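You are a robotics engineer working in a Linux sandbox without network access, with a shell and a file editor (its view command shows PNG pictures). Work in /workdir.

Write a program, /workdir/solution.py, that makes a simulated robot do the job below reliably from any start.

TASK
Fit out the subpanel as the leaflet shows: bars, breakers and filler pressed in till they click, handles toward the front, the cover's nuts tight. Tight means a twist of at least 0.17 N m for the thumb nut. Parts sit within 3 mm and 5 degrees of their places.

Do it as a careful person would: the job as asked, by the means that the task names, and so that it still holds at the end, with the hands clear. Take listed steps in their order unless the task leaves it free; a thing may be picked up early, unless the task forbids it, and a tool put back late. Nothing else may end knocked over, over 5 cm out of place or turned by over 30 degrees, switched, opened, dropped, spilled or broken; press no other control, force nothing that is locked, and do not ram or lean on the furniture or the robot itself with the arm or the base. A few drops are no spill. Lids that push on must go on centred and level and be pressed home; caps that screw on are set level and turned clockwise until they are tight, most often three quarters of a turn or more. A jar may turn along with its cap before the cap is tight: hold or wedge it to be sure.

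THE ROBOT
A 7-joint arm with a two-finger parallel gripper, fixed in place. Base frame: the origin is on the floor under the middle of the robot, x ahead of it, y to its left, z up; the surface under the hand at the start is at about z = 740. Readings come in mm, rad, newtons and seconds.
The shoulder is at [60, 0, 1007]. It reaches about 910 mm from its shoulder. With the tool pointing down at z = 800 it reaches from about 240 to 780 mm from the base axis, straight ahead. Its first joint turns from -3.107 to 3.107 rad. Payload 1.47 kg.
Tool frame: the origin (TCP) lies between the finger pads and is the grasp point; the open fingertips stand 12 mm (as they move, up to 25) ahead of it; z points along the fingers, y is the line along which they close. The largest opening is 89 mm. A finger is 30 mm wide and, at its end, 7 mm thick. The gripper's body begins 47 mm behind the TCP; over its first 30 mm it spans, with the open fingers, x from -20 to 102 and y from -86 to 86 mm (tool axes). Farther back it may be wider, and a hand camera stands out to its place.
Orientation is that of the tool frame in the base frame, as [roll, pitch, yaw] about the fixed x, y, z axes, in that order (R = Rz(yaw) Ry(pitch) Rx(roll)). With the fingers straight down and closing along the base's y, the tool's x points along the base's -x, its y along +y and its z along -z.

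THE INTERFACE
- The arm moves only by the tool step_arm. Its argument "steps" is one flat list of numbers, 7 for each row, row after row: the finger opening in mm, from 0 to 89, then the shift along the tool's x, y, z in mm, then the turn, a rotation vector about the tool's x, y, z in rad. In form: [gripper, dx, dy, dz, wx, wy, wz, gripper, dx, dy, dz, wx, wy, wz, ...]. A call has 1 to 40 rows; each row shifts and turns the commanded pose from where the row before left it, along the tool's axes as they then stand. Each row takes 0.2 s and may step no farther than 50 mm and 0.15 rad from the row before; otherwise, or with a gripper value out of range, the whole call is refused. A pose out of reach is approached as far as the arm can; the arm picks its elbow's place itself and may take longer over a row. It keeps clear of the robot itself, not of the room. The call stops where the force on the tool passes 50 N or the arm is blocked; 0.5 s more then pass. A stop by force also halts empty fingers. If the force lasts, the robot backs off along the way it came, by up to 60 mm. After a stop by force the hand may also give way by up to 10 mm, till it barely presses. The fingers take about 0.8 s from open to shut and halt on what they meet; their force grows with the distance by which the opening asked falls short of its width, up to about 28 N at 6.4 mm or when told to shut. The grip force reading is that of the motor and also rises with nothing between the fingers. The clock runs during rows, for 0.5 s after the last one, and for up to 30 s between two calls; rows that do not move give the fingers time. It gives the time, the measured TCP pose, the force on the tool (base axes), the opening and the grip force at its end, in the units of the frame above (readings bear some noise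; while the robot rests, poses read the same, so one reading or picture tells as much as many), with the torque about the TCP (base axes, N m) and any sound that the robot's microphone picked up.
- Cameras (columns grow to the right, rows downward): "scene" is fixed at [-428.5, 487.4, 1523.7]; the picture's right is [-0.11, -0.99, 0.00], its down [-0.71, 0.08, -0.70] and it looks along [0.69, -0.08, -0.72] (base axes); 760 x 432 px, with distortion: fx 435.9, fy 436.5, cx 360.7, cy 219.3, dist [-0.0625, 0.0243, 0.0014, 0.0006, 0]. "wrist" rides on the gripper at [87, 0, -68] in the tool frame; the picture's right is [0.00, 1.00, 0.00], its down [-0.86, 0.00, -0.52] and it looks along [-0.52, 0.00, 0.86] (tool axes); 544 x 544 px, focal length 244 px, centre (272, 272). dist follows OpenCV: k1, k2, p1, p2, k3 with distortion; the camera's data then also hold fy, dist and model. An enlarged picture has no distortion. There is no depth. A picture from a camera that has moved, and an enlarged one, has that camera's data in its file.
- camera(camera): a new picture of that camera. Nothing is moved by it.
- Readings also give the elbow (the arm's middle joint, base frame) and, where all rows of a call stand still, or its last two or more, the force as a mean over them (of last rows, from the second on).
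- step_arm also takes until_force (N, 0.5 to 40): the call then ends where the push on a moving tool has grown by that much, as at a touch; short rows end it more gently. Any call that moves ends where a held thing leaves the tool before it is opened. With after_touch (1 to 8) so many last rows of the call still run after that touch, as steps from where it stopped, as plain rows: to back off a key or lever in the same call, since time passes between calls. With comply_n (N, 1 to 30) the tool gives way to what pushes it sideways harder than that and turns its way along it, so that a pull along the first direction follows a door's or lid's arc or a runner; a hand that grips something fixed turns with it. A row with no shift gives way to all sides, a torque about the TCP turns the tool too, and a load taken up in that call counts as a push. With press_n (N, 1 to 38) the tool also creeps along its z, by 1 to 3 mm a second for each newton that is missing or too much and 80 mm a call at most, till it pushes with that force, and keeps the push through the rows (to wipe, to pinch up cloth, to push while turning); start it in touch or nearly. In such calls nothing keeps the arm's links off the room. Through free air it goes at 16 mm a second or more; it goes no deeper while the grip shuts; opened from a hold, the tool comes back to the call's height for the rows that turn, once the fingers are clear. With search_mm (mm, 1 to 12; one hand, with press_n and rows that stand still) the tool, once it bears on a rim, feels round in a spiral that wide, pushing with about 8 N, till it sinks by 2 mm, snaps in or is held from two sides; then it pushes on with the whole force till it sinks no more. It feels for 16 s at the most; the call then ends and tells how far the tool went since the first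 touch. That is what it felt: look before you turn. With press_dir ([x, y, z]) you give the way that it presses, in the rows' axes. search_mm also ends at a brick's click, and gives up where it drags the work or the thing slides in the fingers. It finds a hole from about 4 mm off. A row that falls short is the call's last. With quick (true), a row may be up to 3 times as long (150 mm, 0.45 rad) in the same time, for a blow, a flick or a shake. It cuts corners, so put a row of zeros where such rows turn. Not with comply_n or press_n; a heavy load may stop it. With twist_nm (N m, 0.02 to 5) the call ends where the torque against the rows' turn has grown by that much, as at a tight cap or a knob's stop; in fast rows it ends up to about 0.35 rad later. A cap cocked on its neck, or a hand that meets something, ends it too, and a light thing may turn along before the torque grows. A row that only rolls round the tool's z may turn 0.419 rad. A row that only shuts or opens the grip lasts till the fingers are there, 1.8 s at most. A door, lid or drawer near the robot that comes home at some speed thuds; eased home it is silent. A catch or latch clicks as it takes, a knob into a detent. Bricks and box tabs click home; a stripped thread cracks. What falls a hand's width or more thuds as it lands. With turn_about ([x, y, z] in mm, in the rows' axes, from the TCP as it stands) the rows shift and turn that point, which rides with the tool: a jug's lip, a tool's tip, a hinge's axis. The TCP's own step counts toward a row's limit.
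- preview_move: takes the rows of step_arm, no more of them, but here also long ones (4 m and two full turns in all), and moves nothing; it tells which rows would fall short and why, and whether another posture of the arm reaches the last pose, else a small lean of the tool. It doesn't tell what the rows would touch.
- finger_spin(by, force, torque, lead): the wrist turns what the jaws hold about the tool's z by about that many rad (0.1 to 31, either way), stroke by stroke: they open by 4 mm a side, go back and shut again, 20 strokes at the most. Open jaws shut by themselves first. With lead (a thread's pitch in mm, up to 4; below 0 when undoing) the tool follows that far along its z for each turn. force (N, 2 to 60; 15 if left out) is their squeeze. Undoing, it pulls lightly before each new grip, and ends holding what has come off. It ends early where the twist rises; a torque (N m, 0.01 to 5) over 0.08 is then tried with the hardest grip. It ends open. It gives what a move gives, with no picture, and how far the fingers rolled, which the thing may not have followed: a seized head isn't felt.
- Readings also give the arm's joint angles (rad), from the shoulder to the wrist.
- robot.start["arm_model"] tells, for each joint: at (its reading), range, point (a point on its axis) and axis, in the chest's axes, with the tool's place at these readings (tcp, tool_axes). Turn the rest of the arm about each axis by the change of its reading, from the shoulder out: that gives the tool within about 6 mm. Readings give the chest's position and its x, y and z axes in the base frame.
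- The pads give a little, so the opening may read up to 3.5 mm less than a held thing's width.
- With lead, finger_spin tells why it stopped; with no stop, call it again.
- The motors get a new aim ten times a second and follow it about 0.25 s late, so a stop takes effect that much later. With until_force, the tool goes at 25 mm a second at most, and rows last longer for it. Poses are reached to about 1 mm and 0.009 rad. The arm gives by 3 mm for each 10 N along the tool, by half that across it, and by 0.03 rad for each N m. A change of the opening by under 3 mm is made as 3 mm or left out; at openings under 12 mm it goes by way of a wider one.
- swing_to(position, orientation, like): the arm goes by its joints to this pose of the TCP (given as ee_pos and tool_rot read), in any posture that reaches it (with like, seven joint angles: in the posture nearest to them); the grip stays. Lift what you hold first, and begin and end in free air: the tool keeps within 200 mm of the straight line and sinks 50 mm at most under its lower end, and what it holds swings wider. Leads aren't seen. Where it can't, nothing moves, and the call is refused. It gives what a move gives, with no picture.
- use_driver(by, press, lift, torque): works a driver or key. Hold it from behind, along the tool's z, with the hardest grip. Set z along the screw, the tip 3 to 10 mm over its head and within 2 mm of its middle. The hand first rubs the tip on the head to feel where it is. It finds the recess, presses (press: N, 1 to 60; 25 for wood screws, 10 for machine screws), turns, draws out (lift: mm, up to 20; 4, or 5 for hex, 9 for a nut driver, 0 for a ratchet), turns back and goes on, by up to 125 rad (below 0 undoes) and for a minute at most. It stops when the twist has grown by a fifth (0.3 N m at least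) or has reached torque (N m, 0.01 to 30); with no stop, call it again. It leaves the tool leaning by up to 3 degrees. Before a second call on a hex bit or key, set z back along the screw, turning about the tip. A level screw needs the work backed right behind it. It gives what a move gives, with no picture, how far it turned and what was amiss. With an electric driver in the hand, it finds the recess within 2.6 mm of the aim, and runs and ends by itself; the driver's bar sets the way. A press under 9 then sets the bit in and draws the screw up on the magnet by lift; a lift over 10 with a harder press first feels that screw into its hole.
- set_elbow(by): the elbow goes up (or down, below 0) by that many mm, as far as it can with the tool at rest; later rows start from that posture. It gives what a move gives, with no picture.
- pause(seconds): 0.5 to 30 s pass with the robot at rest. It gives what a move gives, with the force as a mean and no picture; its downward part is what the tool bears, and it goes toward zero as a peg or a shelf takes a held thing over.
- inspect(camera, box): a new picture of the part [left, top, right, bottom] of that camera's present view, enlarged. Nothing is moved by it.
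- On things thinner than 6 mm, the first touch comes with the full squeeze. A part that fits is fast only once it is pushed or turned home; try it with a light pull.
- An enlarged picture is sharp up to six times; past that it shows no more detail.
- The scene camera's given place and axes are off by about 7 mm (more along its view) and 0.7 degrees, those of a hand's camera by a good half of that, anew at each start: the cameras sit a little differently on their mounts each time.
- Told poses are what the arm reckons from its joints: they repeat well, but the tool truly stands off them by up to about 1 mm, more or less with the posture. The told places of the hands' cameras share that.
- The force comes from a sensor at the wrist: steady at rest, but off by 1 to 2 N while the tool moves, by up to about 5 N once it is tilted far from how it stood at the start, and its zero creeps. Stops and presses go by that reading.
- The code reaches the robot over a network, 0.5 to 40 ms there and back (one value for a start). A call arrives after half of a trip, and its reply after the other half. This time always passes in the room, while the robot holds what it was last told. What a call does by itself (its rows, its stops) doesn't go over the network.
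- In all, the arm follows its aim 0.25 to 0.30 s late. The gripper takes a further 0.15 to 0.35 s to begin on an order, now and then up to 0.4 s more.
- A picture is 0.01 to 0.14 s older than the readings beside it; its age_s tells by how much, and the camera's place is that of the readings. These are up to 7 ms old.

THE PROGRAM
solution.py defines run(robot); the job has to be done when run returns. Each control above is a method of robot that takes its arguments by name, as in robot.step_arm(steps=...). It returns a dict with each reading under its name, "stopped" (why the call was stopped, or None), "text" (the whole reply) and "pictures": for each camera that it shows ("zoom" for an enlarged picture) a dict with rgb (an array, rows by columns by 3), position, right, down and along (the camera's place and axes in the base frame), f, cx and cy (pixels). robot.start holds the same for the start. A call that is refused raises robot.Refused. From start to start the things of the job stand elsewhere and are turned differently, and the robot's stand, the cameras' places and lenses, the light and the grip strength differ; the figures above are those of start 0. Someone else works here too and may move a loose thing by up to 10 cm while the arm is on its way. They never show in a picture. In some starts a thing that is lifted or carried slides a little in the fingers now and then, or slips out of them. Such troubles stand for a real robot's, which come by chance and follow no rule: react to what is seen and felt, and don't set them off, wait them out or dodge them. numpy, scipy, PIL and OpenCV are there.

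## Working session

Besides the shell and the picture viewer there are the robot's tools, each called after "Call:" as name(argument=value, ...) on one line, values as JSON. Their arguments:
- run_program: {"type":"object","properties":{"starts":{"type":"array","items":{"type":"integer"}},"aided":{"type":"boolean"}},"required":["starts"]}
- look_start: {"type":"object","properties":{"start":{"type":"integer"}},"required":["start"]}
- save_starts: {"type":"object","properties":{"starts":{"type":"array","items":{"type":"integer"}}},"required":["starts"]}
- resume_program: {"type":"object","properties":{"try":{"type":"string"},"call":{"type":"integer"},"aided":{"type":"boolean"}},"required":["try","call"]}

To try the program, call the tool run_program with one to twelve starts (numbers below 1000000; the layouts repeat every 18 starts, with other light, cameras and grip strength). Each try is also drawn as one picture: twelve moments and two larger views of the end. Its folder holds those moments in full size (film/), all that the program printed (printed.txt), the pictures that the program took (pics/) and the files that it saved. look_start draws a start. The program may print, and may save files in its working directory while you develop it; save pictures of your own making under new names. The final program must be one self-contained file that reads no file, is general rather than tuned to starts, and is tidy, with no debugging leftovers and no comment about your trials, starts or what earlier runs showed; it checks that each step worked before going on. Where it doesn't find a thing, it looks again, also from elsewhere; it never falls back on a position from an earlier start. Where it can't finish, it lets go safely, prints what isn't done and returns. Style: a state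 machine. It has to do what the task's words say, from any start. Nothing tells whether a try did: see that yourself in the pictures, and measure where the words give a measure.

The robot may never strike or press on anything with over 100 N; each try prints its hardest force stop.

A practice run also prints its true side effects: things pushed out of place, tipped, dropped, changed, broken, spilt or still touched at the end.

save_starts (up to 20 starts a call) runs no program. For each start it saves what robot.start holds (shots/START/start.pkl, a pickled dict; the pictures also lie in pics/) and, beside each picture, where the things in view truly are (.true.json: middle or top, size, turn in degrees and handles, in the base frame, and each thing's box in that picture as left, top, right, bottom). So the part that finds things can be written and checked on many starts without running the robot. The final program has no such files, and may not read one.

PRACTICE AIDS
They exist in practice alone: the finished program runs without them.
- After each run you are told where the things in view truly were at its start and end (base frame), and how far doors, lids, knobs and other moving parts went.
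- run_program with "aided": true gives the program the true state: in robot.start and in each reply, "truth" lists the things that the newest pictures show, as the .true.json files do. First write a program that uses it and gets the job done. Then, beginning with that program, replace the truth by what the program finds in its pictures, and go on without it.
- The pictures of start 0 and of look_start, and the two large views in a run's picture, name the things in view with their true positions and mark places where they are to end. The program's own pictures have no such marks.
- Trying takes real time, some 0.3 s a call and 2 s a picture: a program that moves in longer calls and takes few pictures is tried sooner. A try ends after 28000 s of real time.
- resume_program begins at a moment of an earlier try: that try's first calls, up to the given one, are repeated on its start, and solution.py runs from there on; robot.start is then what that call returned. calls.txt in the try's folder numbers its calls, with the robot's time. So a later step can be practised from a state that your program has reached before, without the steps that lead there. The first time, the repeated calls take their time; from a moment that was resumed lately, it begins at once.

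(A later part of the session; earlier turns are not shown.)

```bash
cd /workdir; sed -n 400,705p solution.py
```

```text
SHADE = 0.4  # how much darker an upright face is than a level one
PAINTS = {
    'wood': lambda light, yellow, red: (ramp(yellow, 0.18, 0.3) * ramp(yellow, 0.75, 0.62) * ramp(light, -1.0, -0.7)
                                        * ramp(yellow - red, 0.07, 0.14) * ramp(red, -0.05, 0.05)),
    'black': lambda light, yellow, red: ramp(light, -0.1, -0.55),
    'grey': lambda light, yellow, red: ramp(light, -0.65, -0.35) * ramp(light, 0.22, 0.05) * ramp(yellow, 0.35, 0.2),
    'white': lambda light, yellow, red: ramp(light, 0.0, 0.22) * ramp(yellow, 0.35, 0.2),
    'metal': lambda light, yellow, red: ramp(light, -0.9, -0.5) * ramp(yellow, 0.35, 0.2),
    'yellow': lambda light, yellow, red: ramp(yellow, 0.42, 0.7),
    'blue': lambda light, yellow, red: ramp(yellow, -0.08, -0.35),
    'red': lambda light, yellow, red: ramp(red, 0.25, 0.6),
    'green': lambda light, yellow, red: ramp(red, -0.08, -0.3),
}


class View:
    """A picture of the hand's camera. mount is how the camera sits off its nominal pose."""

    def __init__(self, picture, tool, opening, mount):
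        self.rgb = np.ascontiguousarray(picture['rgb'][..., :3])
        self.camera = tool @ CAMERA @ mount
        self.f = float(picture['f'])
        self.centre = np.array([picture['cx'], picture['cy']], float) - 0.5
        self.tool, self.opening = tool, round(opening)
        self.size = np.array(self.rgb.shape[1::-1])
        self.hand = np.minimum(cv2.distanceTransform(1 - self.draw_hand(), cv2.DIST_L2, 3), 1e4) * 110 / self.f
        self.smooth = cv2.GaussianBlur(self.rgb.astype(np.float32), (0, 0), 0.8) + 14
        self.logs = np.log(self.smooth)

    @cached_property
    def colours(self):
        """Each pixel's brightness against the bench's, its yellowness and its redness."""
        red, green, blue = np.moveaxis(self.logs, 2, 0)
        bench = (red - blue > 0.25) & (red > green) & (red - green < 0.35) & ~self.hand_mask()
        usual = np.median(self.logs[bench], axis=0) if bench.mean() > 0.02 else self.logs.mean() + BENCH_TINT
        red, green, blue = np.moveaxis(self.logs - usual + BENCH_TINT, 2, 0)
        return np.dstack([green, green - blue, red - green]).astype(np.float32)

    @cached_property
    def wood(self):
        return cv2.morphologyEx(PAINTS['wood'](*np.moveaxis(self.colours, 2, 0)), cv2.MORPH_OPEN, np.ones((3, 3)))

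    def pixels(self, local):
        """The pixels of points given in the camera's frame."""
        return self.centre + self.f * local[..., :2] / np.maximum(local[..., 2:], 1.0)

    def project(self, points):
        return self.pixels(apply(inverse(self.camera), points))

    def inside(self, pixels, border=3):
        return ((pixels > border) & (pixels < self.size - 1 - border)).all(-1)

    def outline(self, T, corners):
        """The outline of a convex solid in the picture, for drawing with 3 bits of fraction."""
        pixels = np.clip(self.project(apply(T, corners)), -4000, 4000)
        return cv2.convexHull(np.round(pixels * 8).astype(np.int32))

    def draw(self, canvas, T, shape, value=1):
        for piece in shape.pieces:
            if apply(inverse(self.camera) @ T, piece.corners)[:, 2].min() > 1:
                cv2.fillConvexPoly(canvas, self.outline(T, piece.corners), value, shift=3)
        return canvas

    def blank(self):
        return np.zeros(self.rgb.shape[:2], np.uint8)

    def draw_hand(self):
        mask = self.draw(self.blank(), self.tool, finger_shape(self.opening))
        mask[max(0, int(self.centre[1] + 0.72 * self.f)):] = 1
        return mask

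    def hand_mask(self, margin=4.0):
        """Where the hand hides the view; the margin is in mm at the fingertips."""
        return self.hand <= margin

    def shows(self, shape, T, points, others=(), margin=3.0):
        """Which points of a shape at T are in the picture and hidden by nothing."""
        placed = apply(T, points)
        pixels = self.project(placed)
        shown = self.inside(pixels)
        column, row = np.round(pixels[shown]).astype(int).T
        shown[shown] = self.hand[row, column] > margin
        for solid, where in [(shape, T), *others]:
            to_solid = inverse(where)
            if shown.any():
                shown[shown] = ~solid.hides(apply(to_solid, self.camera[:3, 3]), apply(to_solid, placed[shown]))
        return shown


def sample(image, pixels, border=0):
    """The image's values at an array of pixels (rows x columns x 2)."""
    pixels = pixels.astype(np.float32)
    return cv2.remap(image, pixels[..., 0], pixels[..., 1], cv2.INTER_LINEAR,
                     borderMode=cv2.BORDER_CONSTANT, borderValue=(border,) * 3)


def plan_grid(frame, xs, ys, cell, z=0.0):
    """Base-frame points of a raster that lies level in frame; columns run along x."""
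    x, y = np.meshgrid(np.arange(*xs, cell), np.arange(*ys, cell))
    return apply(frame, np.stack([x, y, np.full_like(x, z, dtype=float)], -1))


# ---------------------------------------------------------------- fitting a shape to edges

class EdgeFit:
    """Finds the numbers x for which a shape's edges lie on the edges in some views.

    place(x, view) gives the shape's pose in that view's camera frame; x starts at 0, and
    spread is how far each number is expected to be off."""

    STEP = 0.5

    def __init__(self, shape, views, place, spread, others=(), margin=3.0):
        self.shape, self.views, self.place, self.others = shape, views, place, others
        self.spread = np.asarray(spread, float)
        self.x = np.zeros(len(spread))
        self.margin = margin
        self.support = self.seen = 0.0
        self.information = np.eye(len(spread))

    def visible(self, view, T):
        """The weight of each edge sample in this view, 0 where it is hidden, and its tone."""
        shape = self.shape
        sight = inverse(T)[:3, 3] - shape.points
        sight /= np.linalg.norm(sight, axis=1)[:, None]
        a, b = (sight * shape.left).sum(1), (sight * shape.right).sum(1)
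        inner = shape.solid & (np.minimum(a, b) > 0.05)
        weights = shape.weights * np.where(inner, 0.5, 1.0) * (np.maximum(a, b) > np.where(shape.solid, 0.02, 0.25))
        facing = weights > 0
        weights[facing] *= view.shows(shape, view.camera @ T, shape.points[facing], self.others, self.margin)
        return weights, shape.tones * ~inner

    def measure(self, reach):
        """Edge strength across each visible sample, and how x moves the sample that way."""
        found = []
        n = int(reach / self.STEP) + 2
        for view in self.views:
            T = self.place(self.x, view)
            weights, tones = self.visible(view, T)
            i = np.flatnonzero(weights)
            if len(i) < 5:
                continue
            points = self.shape.points[i]
            local = apply(T, points)
            pixels = view.pixels(local)
            along = view.pixels(apply(T, points + self.shape.tangents[i])) - pixels
            length = np.linalg.norm(along, axis=1)[:, None] + 1e-9
            across = along[:, ::-1] * (1, -1) / length
            scale = view.f / local[:, 2:]
            slopes = [((view.pixels(apply(self.place(self.x + d, view), points)) - pixels) * across / scale).sum(1)
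                      for d in np.diag(self.spread * 1e-3)]
            line = pixels[:, None] + (across * scale)[:, None] * (np.arange(-n, n + 1) * self.STEP)[:, None]
            values = sum(sample(view.smooth, line + k * along[:, None]) for k in (-0.7, 0, 0.7))
            around = ndimage.uniform_filter1d(values.mean(2), 25, axis=1)[:, 1:-1] + 1
            rise = (values[:, 2:] - values[:, :-2]) * (np.maximum(1, 1.5 / scale) / around)[..., None]
            outward = ((view.pixels(apply(T, points + self.shape.outward[i])) - pixels) * across).sum(1)
            likely = rise.sum(2) * (outward * tones[i])[:, None] <= 0
            strength = np.linalg.norm(rise, axis=2) * likely * view.inside(line[:, 1:-1], 2)
            found.append((strength, np.array(slopes).T * 1e3, weights[i] * np.minimum(1, 2 * length / scale)[:, 0]))
        return [np.concatenate(part) for part in zip(*found)] if found else None

    def search(self, axes, reach):
        """Tries a grid of changes, given in spreads as one list of values for each number."""
        found = self.measure(reach)
        if found is None:
            return self
        strength, slopes, weights = found
        every = slice(None, None, len(weights) // 600 + 1)
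        merit = ndimage.maximum_filter1d(strength / (strength + 0.15), 3, axis=1)[every]
        merit = np.pad(merit * weights[every, None], ((0, 0), (1, 1)))
        axes = list(axes) + [[0]] * (len(self.x) - len(axes))
        grid = np.array(list(itertools.product(*axes)), np.float32)
        totals = []
        for chunk in np.array_split(grid, len(grid) // 2000 + 1):
            bins = np.rint(chunk @ slopes[every].T.astype(np.float32) / self.STEP).astype(int) + merit.shape[1] // 2
            totals.append(merit[np.arange(len(merit)), np.clip(bins, 0, merit.shape[1] - 1)].sum(1))
        self.x = self.x + grid[np.argmax(np.concatenate(totals))] * self.spread
        return self

    def refine(self, widths=(1.2, 0.8, 0.6, 0.5)):
        """Draws the samples to the nearest strong edges, within ever smaller widths."""
        for width in widths:
            found = self.measure(3 * width + 0.5)
            if found is None:
                self.support = self.seen = 0.0
                break
            strength, slopes, weights = found
            before, here, after = strength[:, :-2], strength[:, 1:-1], strength[:, 2:]
            offsets = (np.arange(here.shape[1]) - here.shape[1] // 2) * self.STEP
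            offsets = offsets + self.STEP * (after - before) / (2 * np.maximum(2 * here - before - after, 1e-6))
            merit = np.where((here >= before) & (here > after), here ** 2 / (here ** 2 + 0.08 ** 2), 0)
            change, rows = np.zeros(len(self.x)), np.arange(len(weights))
            for _ in range(5):
                miss = offsets - (slopes @ change)[:, None]
                pull = merit * np.exp(-0.5 * (miss / width) ** 2)
                best = (pull * np.sqrt(here)).argmax(1)
                w = weights * pull[rows, best] / width ** 2
                self.information = slopes.T @ (slopes * w[:, None]) + np.eye(len(change))
                change = np.linalg.solve(self.information, slopes.T @ (w * offsets[rows, best]) - self.x / self.spread)
            self.x = self.x + change * self.spread
            self.seen = weights.sum()
            self.support = float(weights @ pull.max(1) / self.seen)
        return self


def steps(reach, step):
    return np.arange(-reach, reach + 1e-9, step)


def slide(T, shape, x):
    """T shifted along the bench, turned about the shape's middle and raised."""
    middle = apply(T, shape.middle)
    return flat(*(middle + (x[0], x[1], x[3])), x[2]) @ moved(T, -middle)


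def fit_resting(shape, T, views, others=(), reach=5.0, lift=0.15):
    """The pose of a thing that rests near T, and the fit that gave it."""
    fit = EdgeFit(shape, views, lambda x, view: inverse(view.camera) @ slide(T, shape, x),
                  (reach, reach, reach / shape.radius, lift), others)
    if reach > 6:
        fit.search([steps(1, 0.125)] * 3, 2.4 * reach)
    fit.search([steps(min(1, 4 / reach), 0.8 / reach)] * 3 + [steps(1, 0.25) if lift > 1 else [0]], 10).refine()
    return slide(T, shape, fit.x), fit


def fit_free(shape, T, views, others=()):
    """The pose of a thing that lies near T at any angle, and the fit that gave it."""
    def place(x):
        return T @ shift(*shape.middle) @ twist(x) @ shift(*-shape.middle)

    spread = [3] * 3 + [4 / shape.radius] * 3
    fit = EdgeFit(shape, views, lambda x, view: inverse(view.camera) @ place(x), spread, others)
    fit.refine((2.2, 1.6, 1.2, 0.8, 0.6, 0.5))
    return place(fit.x), fit


def fit_slide(shape, held, view):
    """How far a thing has slid down from its pose held in the tool's frame."""
    to_camera, down = inverse(view.camera) @ view.tool, -view.tool[2, :3]
    fit = EdgeFit(shape, [view], lambda x, _: to_camera @ moved(held, down * x[0] + EX * x[1]), (5, 0.7), margin=2.0)
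    fit.search([np.arange(-0.2, 2, 0.1), steps(2, 1)], 12).refine()
    return fit.x[0] if fit.support > 0.4 else 0.0


# ---------------------------------------------------------------- finding the box

def spot_box(view):
    """The box's rough pose, by the dark pan, white strip and holders on its grey floor, and a score."""
    cell, half = 3.0, 56
    x, y = np.meshgrid(*[np.arange(-half, half + 1) * cell] * 2)
    points = plan_grid(shift(*view.camera[:2, 3]), both(600), both(600), cell, BENCH_Z + 18)
    pixels = view.project(points)
    light = sample(view.logs.mean(2), pixels, 4.5) - 4.5
    yellow = view.logs[..., 0] - view.logs[..., 2] > 0.4
    grey, wood = (sample(np.float32(~view.hand_mask() & mask), pixels) for mask in (~yellow, yellow))
    best = (0.0, None)
    for yaw in np.arange(0, 360, 4) * DEG:
        u, v = x * np.cos(yaw) + y * np.sin(yaw), y * np.cos(yaw) - x * np.sin(yaw)
        pattern = np.zeros(x.shape, np.float32)
        pattern[(abs(u) < 108) & (v > -17) & (v < 69)] = -0.7
        pattern[(abs(u) < 102) & (v > -31) & (v < -18)] = 0.8
        pattern[(abs(abs(u) - HOLDER_X) < 45) & (abs(v - HOLDER_Y) < 9)] = -0.6
        floor = np.float32((abs(u) < 122) & (abs(v) < 78))
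        apron = np.float32((abs(u) < 90) & (v > -140) & (v < -125))
        pattern = (pattern - pattern[floor > 0].mean()) * floor
        match, total, squares, greys, woods = (cv2.matchTemplate(a, b, cv2.TM_CCORR) for a, b in (
            (light, pattern), (light, floor), (light ** 2, floor), (grey, floor), (wood, apron)))
        variance = np.maximum(squares - total ** 2 / floor.sum(), 0.02 * floor.sum())
        score = match / np.sqrt(variance * (pattern ** 2).sum()) * (greys / floor.sum()) ** 2
        score *= np.minimum(1, 0.4 + woods / apron.sum())
        row, column = np.unravel_index(score.argmax(), score.shape)
        if score[row, column] > best[0]:
            best = (float(score[row, column]), flat(*points[row + half, column + half, :2], BENCH_Z, yaw))
    return best[1], best[0]


def sight_box(near, view):
    """The box's pose in a view's camera frame, the weights of its errors, and the edges' support."""
    rough = inverse(view.camera) @ fit_resting(BOX, near, [view], reach=14, lift=5)[0]
    spread = np.array([4, 4, 4, 0.012, 0.012, 0.012])
    fit = EdgeFit(BOX, [view], lambda x, _: rough @ twist(x), spread, margin=6).refine((1.0, 0.7, 0.5))
    doubt = 10 * np.linalg.inv(fit.information) * np.outer(spread, spread) + np.diag([0.3] * 3 + [8e-4] * 3) ** 2
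    return rough @ twist(fit.x), np.linalg.inv(np.linalg.cholesky(doubt)), fit.support


def calibrate(near, views):
    """The panel's pose, the camera's mount and the typical misfit, from views of the empty box."""
    sightings = [(view, *sight_box(near, view)) for view in views]
    sightings = [sighting for sighting in sightings if sighting[-1] > 0.45]
    if len(sightings) < 5:
        return near, np.eye(4), np.inf
    panel = flat(*near[:2, 3], BENCH_Z, heading(near[:3, 0]))
    spread = np.array([20, 20, 0.1, 1.5, 4, 4, 4, 0.007, 0.007, 0.007])

    def misses(x):
        found = [x / spread]
        for view, seen, weights, _ in sightings:
            miss = inverse(seen) @ inverse(view.tool @ CAMERA @ twist(x[4:])) @ slide(panel, BOX, x)
            found.append(weights @ np.r_[miss[:3, 3], rotation_vector(miss)])
        return np.concatenate(found)

    x = least_squares(misses, np.zeros(len(spread)), x_scale=spread, loss='soft_l1', f_scale=1.5).x
    return slide(panel, BOX, x), twist(x[4:]), float(np.abs(misses(x)[len(x):]).mean())


# ---------------------------------------------------------------- the arm
```

```bash
cd /workdir; sed -n 938,1345p solution.py
```

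```text
def aiming(target, distance, side, lean=-CAMERA_PITCH):
    """The hand's pose in which its camera has the target in the middle of its picture."""
    T = leaning(side, lean)
    return moved(T, target - apply(T @ CAMERA, EZ * distance))


# ---------------------------------------------------------------- finding the parts

@dataclass(eq=False)
class Thing:
    kind: str
    pose: np.ndarray

    @property
    def shape(self):
        return SHAPES[self.kind]

    @property
    def solid(self):
        return self.shape, self.pose

    @property
    def middle(self):
        return apply(self.pose, self.shape.middle)

    @property
    def upright(self):
        return self.pose[2, 2] > 0.5

    def rests_at(self, height):
        """Whether the thing lies squarely on a level surface at this height."""
        return np.abs(self.pose[2, :3]).max() > 0.9999 and abs(lowest(*self.solid) - height) < 3.5


def rested(kind, rotation, height=0.0):
    """The pose of a thing so turned, with its middle over the origin and its lowest point at height."""
    middle = apply(rotation, SHAPES[kind].middle)
    return moved(rotation, (-middle[0], -middle[1], height - lowest(SHAPES[kind], rotation)))


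def rests(kind):
    """The ways in which a thing lies, leaving out its twins."""
    if kind == 'panel cover':
        return [rested(kind, np.eye(4), height) for height in (COVER_STAND, 0)]
    tips = [np.zeros(3)]
    if 'breaker' in kind:
        tips += [EY * np.pi / 2]
    if kind == 'terminal bar':
        tips += [EX * np.pi / 2]
    return [rested(kind, turn(tip)) for tip in tips]


def family(kind):
    """The kinds that have the same shape as this one."""
    return [other for other, shape in SHAPES.items() if np.allclose(shape.high, SHAPES[kind].high)]


def twins(thing):
    """The thing, and the same thing the other way round, which fills the same room."""
    if thing.kind in ('thumb nut', 'filler plate'):
        return [thing]
    middle = thing.shape.pieces[0].corners.mean(0)
    half_turn = shift(*middle) @ turn((EY if thing.kind == 'terminal bar' else EZ) * np.pi) @ shift(*-middle)
    return [thing, Thing(thing.kind, thing.pose @ half_turn)]


def near(middle, solids, distance):
    """The solids whose surface may come within a distance of a point."""
    return [(shape, T) for shape, T in solids
            if shape.distance(apply(inverse(T), middle)[None])[0] < distance]


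def glimpses(thing, points, normals, views, others):
    """For each view, how well it shows each of some points on a thing, and their colours."""
    for view in views:
        sight = apply(inverse(thing.pose), view.camera[:3, 3]) - points
        distance = np.linalg.norm(sight, axis=1)
        weights = np.maximum((sight * normals).sum(1) / distance - 0.2, 0) * view.f / distance
        weights[weights > 0] *= view.shows(*thing.solid, points[weights > 0], others)
        colours = sample(view.colours, view.project(apply(thing.pose, points))[None])[0]
        colours[:, 0] += SHADE * (1 - normals @ thing.pose[2, :3])
        yield weights, colours


def paint_match(thing, views, others):
    """How well the thing's paints show where they should, from 0 to 1."""
    scores = []
    for paint, (points, normals) in thing.shape.swatches.items():
        total, weight = 0.5, 2.0
        for weights, colours in glimpses(thing, points, normals, views, others):
            total, weight = total + weights @ PAINTS[paint](*colours.T), weight + weights.sum()
        scores.append(total / weight)
    return float(np.mean(scores))


def screw_match(bar, views, others):
    """How well a bar's top shows the even beat of its screws, from 0 to 1."""
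    xs = np.arange(-35.5, 36)
    points = np.array([(x, y, 18.2) for x in xs for y in both(1.5)])
    wave = np.exp(2j * np.pi * points[:, 0] / SCREW_PITCH)
    total, weight = 0.01, 0.02
    for weights, colours in glimpses(bar, points, np.tile(EZ, (len(points), 1)), views, others):
        if np.mean(weights > 0) > 0.9:
            ripple = colours - ndimage.uniform_filter1d(colours, 24, axis=0)
            beat = np.linalg.norm(wave @ ripple) / len(wave)
            total, weight = total + weights.mean() * ramp(beat, 0.01, 0.035), weight + weights.mean()
    return total / weight


def likeness(thing, views, others):
    return (screw_match if thing.kind == 'terminal bar' else paint_match)(thing, views, others)


def identify(guess, kinds, views, others, reach=5.0):
    """Which of some kinds fills the room of a guess, and which way round; with its edges' fit."""
    others = near(guess.middle, others, 130)
    for reach in (reach, 2.5):
        options = [twin for kind in kinds for twin in twins(Thing(kind, guess.pose))]
        guess = max(options, key=lambda thing: likeness(thing, views, others))
        guess.pose, fit = fit_resting(*guess.solid, views, others, reach)
    return guess, fit


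def confirmed(thing, fit, views, others):
    """Whether the views bear out that the thing is there."""
    paint = paint_match(thing, views, near(thing.middle, others, 130))
    return fit.support > 0.55 or (fit.support > 0.28 and fit.support * paint > 0.165)


def has_gone(thing, views, others):
    """Whether the views have the thing's place in sight, but not the thing."""
    fit = fit_resting(*thing.solid, views, near(thing.middle, others, 130), 4.0)[1]
    return fit.seen > 25 and fit.support < 0.2


def surroundings(thing, margin=12):
    """Points round a thing, for a picture of it."""
    shape = thing.shape
    return apply(thing.pose, list(itertools.product(*zip(shape.low - margin, shape.high + margin))))


class BenchMap:
    """Where some views show bare bench, as a raster in the panel frame."""

    CELL, XS, YS = 2.5, (-620, 720), (-330, 340)

    def __init__(self, panel, views):
        self.panel, self.views = panel, views
        self.local = plan_grid(np.eye(4), self.XS, self.YS, self.CELL)
        self.bare = self.bare_at(3.0)

    def bare_at(self, height):
        """How freely the views see the bench through each cell of a level plane."""
        pixels = [view.project(apply(self.panel, self.local + EZ * height)) for view in self.views]
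        seen = np.array([sample(np.float32(~view.hand_mask(6)), p) > 0.99 for view, p in zip(self.views, pixels)])
        wood = np.array([sample(view.wood, p) for view, p in zip(self.views, pixels)]) * seen
        return np.float32(0.65 * wood.max(0) + 0.35 * wood.sum(0) / np.maximum(seen.sum(0), 1))

    def footprint(self, shape, T):
        """The cells under a shape at T."""
        cells = np.zeros(self.bare.shape, np.uint8)
        for piece in shape.pieces:
            corners = (apply(inverse(self.panel) @ T, piece.corners)[:, :2] - (self.XS[0], self.YS[0])) / self.CELL
            cv2.fillConvexPoly(cells, cv2.convexHull(np.int32(corners * 8)), 1, shift=3)
        return cells > 0

    def matches(self, shape, rest, most=12):
        """Poses at which the shape's footprint is covered and has bare bench round it."""
        half = int(shape.radius / self.CELL) + 4
        best, yaws = np.full(self.bare.shape, -1.0), np.zeros(self.bare.shape)
        padded = np.pad(self.bare_at(apply(rest, shape.pieces[0].corners)[:, 2].max()), half)
        for yaw in np.arange(0, 360, 6) * DEG:
            inside = np.zeros((2 * half + 1,) * 2, np.uint8)
            for piece in shape.pieces:
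                corners = apply(turn(EZ * yaw) @ rest, piece.corners)[:, :2] / self.CELL + half
                cv2.fillConvexPoly(inside, cv2.convexHull(np.int32(np.round(corners * 8))), 1, shift=3)
            ring = cv2.dilate(inside, np.ones((5, 5), np.uint8)) - inside
            inside = cv2.erode(inside, cv2.getStructuringElement(cv2.MORPH_CROSS, (3, 3)))
            score = cv2.matchTemplate(padded, np.float32(ring / ring.sum() - inside / inside.sum()), cv2.TM_CCORR)
            yaws[score > best] = yaw
            best = np.maximum(best, score)
        rows, columns = np.nonzero((best == ndimage.maximum_filter(best, 9)) & (best > 0.4))
        return [(best[i], self.panel @ flat(*self.local[i], yaws[i]) @ rest)
                for i in sorted(zip(rows, columns), key=lambda i: -best[i])[:most]]

    def bench(self, solids):
        """The cells of the bench, and those that some solids account for."""
        known = np.any([ndimage.binary_dilation(self.footprint(*solid), iterations=4) for solid in solids], axis=0)
        return ndimage.binary_closing((self.bare > 0.6) | known, np.ones((3, 3)), iterations=6), known

    def depths(self, cells):
        """How far each cell lies within a region."""
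        return cv2.distanceTransform(np.uint8(np.pad(cells, 1)), cv2.DIST_L2, 3)[1:-1, 1:-1] * self.CELL

    def clearings(self, solids):
        """Points of the bench, each with its distance from what is neither bare nor a solid, and from the edge."""
        bench = self.bench(solids)[0]
        widths, inland = self.depths(bench & ~self.leftovers(solids)), self.depths(ndimage.binary_fill_holes(bench))
        return (apply(self.panel, self.local[::6, ::6].reshape(-1, 3)),
                widths[::6, ::6].ravel(), inland[::6, ::6].ravel())

    def leftovers(self, solids):
        """The cells of the bench that are neither bare nor accounted for."""
        bench, known = self.bench(solids)
        return ndimage.binary_opening(ndimage.binary_fill_holes(bench) & ~known & (self.bare < 0.4), np.ones((3, 3)))

    def oddities(self, solids):
        """The middle of each patch of leftovers."""
        labels, count = ndimage.label(self.leftovers(solids))
        return [apply(self.panel, self.local[labels == label].mean(0)) for label in range(1, count + 1)]

    def boards(self):
        """The boards that lean behind the work, each as a wedge that is sure to hold it."""
        x, y = self.local[..., 0], self.local[..., 1]
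        covered = ndimage.binary_fill_holes((self.bare < 0.5) & (y > 118) & (y < 290))
        labels, count = ndimage.label(ndimage.binary_opening(covered, np.ones((7, 7))))
        wedges = []
        for cells in (labels == label for label in range(1, count + 1)):
            columns = np.flatnonzero(cells[(y[:, 0] > 235) & (y[:, 0] < 260)].any(0))
            if len(columns) * self.CELL < 120:
                continue
            front = np.c_[x[0, columns], y[cells[:, columns].argmax(0), 0]]
            lines = [np.polyfit(*front[[i, i + len(front) // 3]].T, 1) for i in range(0, len(front) // 2, 3)]
            slope, height = max(lines, key=lambda line: (abs(np.polyval(line, front[:, 0]) - front[:, 1]) < 4).sum())
            if abs(slope) < 0.5:
                left, right = front[[0, -1], 0]
                wedges.append((board_shape((right - left) * np.hypot(1, slope)),
                               self.panel @ flat(left, height + slope * left, 0, np.arctan(slope))))
        return wedges


def silhouette_gain(solid, views, explained):
    """How much more than bare bench the shape would account for in the views, in mm^2."""
    gain = 0.0
    for view, done in zip(views, explained):
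        fresh = (view.draw(view.blank(), solid[1], solid[0]) > 0) & (done == 0)
        distance = apply(inverse(view.camera), solid[1][:3, 3])[2]
        gain += (1 - 2 * view.wood[fresh]).sum() * (distance / view.f) ** 2
    return gain


def find_things(bench, wanted, fixed):
    """As many of the wanted kinds as the map's views show, among fixed solids."""
    wanted, found, views = list(wanted), [], bench.views
    explained = [np.uint8(view.hand_mask()) for view in views]
    for view, done in zip(views, explained):
        for shape, T in fixed:
            view.draw(done, T, shape)
    guesses = [(Thing(kind, T), score) for kind in dict.fromkeys(family(kind)[0] for kind in wanted)
               for rest in rests(kind) for score, T in bench.matches(SHAPES[kind], rest)]
    guesses.sort(key=lambda guess: -guess[1] ** 2 * silhouette_gain(guess[0].solid, views, explained))
    taken = np.any([bench.footprint(*solid) for solid in fixed], axis=0)
    for guess, _ in guesses:
        if not set(family(guess.kind)) & set(wanted) or taken[bench.footprint(*guess.solid)].mean() > 0.25:
            continue
        closest = sorted(views, key=lambda view: np.linalg.norm(view.camera[:3, 3] - guess.middle))[:5]
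        others = fixed + [thing.solid for thing in found]
        thing, fit = identify(guess, family(guess.kind), closest, others, 10 if guess.kind == 'panel cover' else 5)
        if thing.kind in wanted and confirmed(thing, fit, closest, others):
            found.append(thing)
            wanted.remove(thing.kind)
            taken |= bench.footprint(*thing.solid)
    return found


# ---------------------------------------------------------------- finding a part that lies anyhow

SURE, LIKELY = 0.18, 0.08   # scores of a thing that is sought


class Clue:
    """What a view shows that the known solids, or an earlier view from the same place, don't account for."""

    HEADINGS = np.arange(8) * np.pi / 8

    def __init__(self, view, solids, before=None):
        self.view = view
        known = view.blank()
        for shape, T in solids:
            view.draw(known, T, shape)
        free = ~view.hand_mask(3) & (cv2.dilate(known, np.ones((5, 5), np.uint8)) == 0)
        if before is None:
            strange, old = 1 - view.wood, [view.blank()] * len(self.HEADINGS)
        else:
            logs = self.aligned(before)
            brightest, darkest = cv2.dilate(logs, np.ones((3, 3))), cv2.erode(logs, np.ones((3, 3)))
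            change = np.maximum(view.logs - brightest, darkest - view.logs)
            strange = ramp(change.max(2), 0.03, 0.15) * (1 - view.wood)
            old = [cv2.dilate(np.uint8(edges), np.ones((5, 5), np.uint8)) for edges in self.edges(logs, 0.7, 0.45)]
        self.strange = np.float32(np.pad((1.5 * strange - 0.5) * free, 1)[:-2, :-2])
        free &= cv2.dilate(np.float32(strange), np.ones((7, 7))) > 0.4
        self.distances = np.array([cv2.distanceTransform(np.uint8(~(edges & free & (gone == 0))), cv2.DIST_L2, 3)
                                   for edges, gone in zip(self.edges(view.logs, 1.0, 0.3), old)]).clip(0, 1e3)
        self.distances[:, 0, 0] = 1e3

    def aligned(self, before):
        """The earlier picture, shifted and brightened to match."""
        view = self.view
        middle = apply(view.camera, EZ * (view.camera[2, 3] - BENCH_Z - 35) / -view.camera[2, 2])
        square = middle + rectangle(both(80), both(80), 0)
        warp = cv2.getPerspectiveTransform(*(np.float32(v.project(square)) for v in (before, view)))
        logs = cv2.warpPerspective(before.logs, warp, tuple(view.size), borderMode=cv2.BORDER_REPLICATE)
        return logs + np.median(view.logs - logs, axis=(0, 1))

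    def edges(self, logs, threshold, tolerance):
        """For each heading, the pixels with an edge that runs about that way and stands out of the grain."""
        logs = cv2.GaussianBlur(logs, (0, 0), 1.0)
        dx, dy = (cv2.Sobel(logs, cv2.CV_32F, *order) * 1000 for order in ((1, 0), (0, 1)))
        grain = max(35, np.median(np.hypot(dx, dy).max(2)))
        found = cv2.Canny(np.int16(dx), np.int16(dy), 2 * threshold * grain, 4 * threshold * grain, L2gradient=True) > 0
        angle = np.arctan2(-2 * (dx * dy).sum(2), (dy ** 2 - dx ** 2).sum(2)) / 2
        return [found & (np.cos(2 * (angle - way)) > np.cos(2 * tolerance)) for way in self.HEADINGS]

    def cells(self, local):
        """The rows and columns of points in the camera's frame; 0, 0 for those out of the picture."""
        pixels = self.view.pixels(local)
        column, row = np.moveaxis(np.int32(pixels + 0.5) * self.view.inside(pixels)[..., None], -1, 0)
        return row, column

    def merit(self, shape, rotations, middles, width):
        """How well each of many poses of a shape explains the clue, if its edges may be a width off."""
        to_camera = inverse(self.view.camera)
        R, t = np.float32(to_camera[:3, :3] @ rotations).swapaxes(1, 2), np.float32(apply(to_camera, middles))[:, None]
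        i, inner = shape.sparse
        points, tangents, left, right = (np.float32(v) @ R for v in (
            shape.points[i] - shape.middle, shape.tangents[i], shape.left[i], shape.right[i]))
        points += t
        points[..., 2] = np.maximum(points[..., 2], 40)
        a, b = (np.einsum('nki,nki->nk', points, normals) < 0 for normals in (left, right))
        along = tangents[..., :2] - points[..., :2] * (tangents[..., 2:] / points[..., 2:])
        ways = np.int32(np.arctan2(along[..., 1], along[..., 0]) * 8 / np.pi + 16.5) % 8
        miss = self.distances[(ways, *self.cells(points))] * points[..., 2] / (self.view.f * width)
        weights = np.where(a & b, 0.6, a | b) * np.minimum(np.hypot(along[..., 0], along[..., 1]), 1.3)
        edges = (weights * (1 / (1 + miss ** 2) - 0.1)).mean(1)
        return 2 * edges + 0.3 * self.strange[self.cells(np.float32(inner) @ R + t)].mean(1)


def likely_poses(shape, clues, centre, reach, floor, random, count=12000):
    """Random rotations, and middles round a centre where the clues suggest a thing of this size; or None."""
    cell = 4.0
    grid = np.stack(np.meshgrid(steps(reach, cell), steps(reach, cell), np.arange(0, 120, cell), indexing='ij'), -1)
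    grid += (*centre[:2], floor)
    if shape is SHAPES['panel cover']:
        angles = np.c_[random.uniform(-np.pi, np.pi, 4 * count), random.normal(size=(4 * count, 2)) * 0.15]
        return Rotation.from_euler('zyx', angles).as_matrix(), random.choice(grid.reshape(-1, 3), 4 * count)
    seen = np.sort([clue.strange[clue.cells(apply(inverse(clue.view.camera), grid))] for clue in clues], axis=0)
    volume = ndimage.gaussian_filter(seen[:-1].mean(0), min(shape.radius, 50) / cell / 4, mode='constant')
    if volume.max() < 0.2:
        return None
    best = np.argsort(-volume.ravel())[:int(min(shape.radius, 60) ** 2 / 2)]
    return Rotation.random(count, random_state=random).as_matrix(), random.choice(grid.reshape(-1, 3)[best], count)


def search_poses(shape, clues, rotations, middles, floor, random):
    """Distinct poses that explain the clues, the best first: many random ones climb, and ever fewer are kept."""
    def merits(rotations, middles, width):
        sunk = floor - (rotations[:, 2] @ (shape.corners - shape.middle).T).min(1) - middles[:, 2]
        return sum(clue.merit(shape, rotations, middles, width) for clue in clues) - ramp(sunk, 3, 30)

    for width, keep, rounds in ((7, 2000, 12), (4.5, 600, 30), (3, 200, 50), (1.8, 80, 80)):
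        merit = merits(rotations, middles, width)
        best = np.argsort(-merit)[:keep]
        rotations, middles, merit = rotations[best], middles[best], merit[best]
        for _ in range(rounds):
            change = random.normal(size=(keep, 6)) * width * random.uniform(0.15, 1, (keep, 1))
            turned = Rotation.from_rotvec(change[:, 3:] * 1.5 / min(shape.radius, 80)).as_matrix() @ rotations
            shifted = middles + change[:, :3] * 0.7
            tried = merits(turned, shifted, width)
            better = tried > merit
            rotations[better], middles[better], merit[better] = turned[better], shifted[better], tried[better]
    found = []
    for i in np.argsort(-merit):
        T = pose(middles[i], rotations[i]) @ shift(*-shape.middle)
        if all(np.abs(apply(T, shape.corners) - apply(other, shape.corners)).max() > 7 for other in found):
            found.append(T)
    return found


def squared(thing, floor):
    """The thing, set squarely on the bench if it lies nearly so. A nut's spin is chosen so that its y is level."""
    R = thing.pose[:3, :3]
    if thing.kind == 'thumb nut':
        R = R @ turn(EZ * heading(R[2]))[:3, :3]
    T = pose(thing.middle, R) @ shift(*-thing.shape.middle)
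    axis = max([*R.T, *-R.T], key=lambda axis: axis[2])
    square = pose(thing.middle, turn(np.cross(axis, EZ))[:3, :3] @ R) @ shift(*-thing.shape.middle)
    height = lowest(thing.shape, square) - floor
    if axis[2] > np.cos(np.arctan(2.5 / thing.shape.radius)) and abs(height) < 2:
        T = moved(square, -EZ * height)
    return Thing(thing.kind, T)


def seek(kinds, clues, centre, reach, floor, solids, random):
    """The thing of one of some kinds that lies anyhow within reach of a centre and explains the clues best:
    a score, and the thing or None."""
    views, found = [clue.view for clue in clues], [(0.0, None)]
    for kind in kinds:
        shape = SHAPES[kind]
        guesses = likely_poses(shape, clues, centre, reach, floor, random) if len(clues) > 1 else None
        for T in search_poses(shape, clues, *guesses, floor, random)[:10] if guesses else []:
            others = near(apply(T, shape.middle), solids, 130)
            thing = max(twins(Thing(kind, T)), key=lambda twin: likeness(twin, views, others))
            thing.pose, fit = fit_free(*thing.solid, views, others)
            merit = np.mean([clue.merit(shape, thing.pose[None, :3, :3], thing.middle[None], 1.8) for clue in clues])
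            found.append((fit.support * merit * (0.3 + likeness(thing, views, others)), thing))
    score, thing = max(found, key=lambda option: option[0])
    return score, thing and squared(thing, floor)
```

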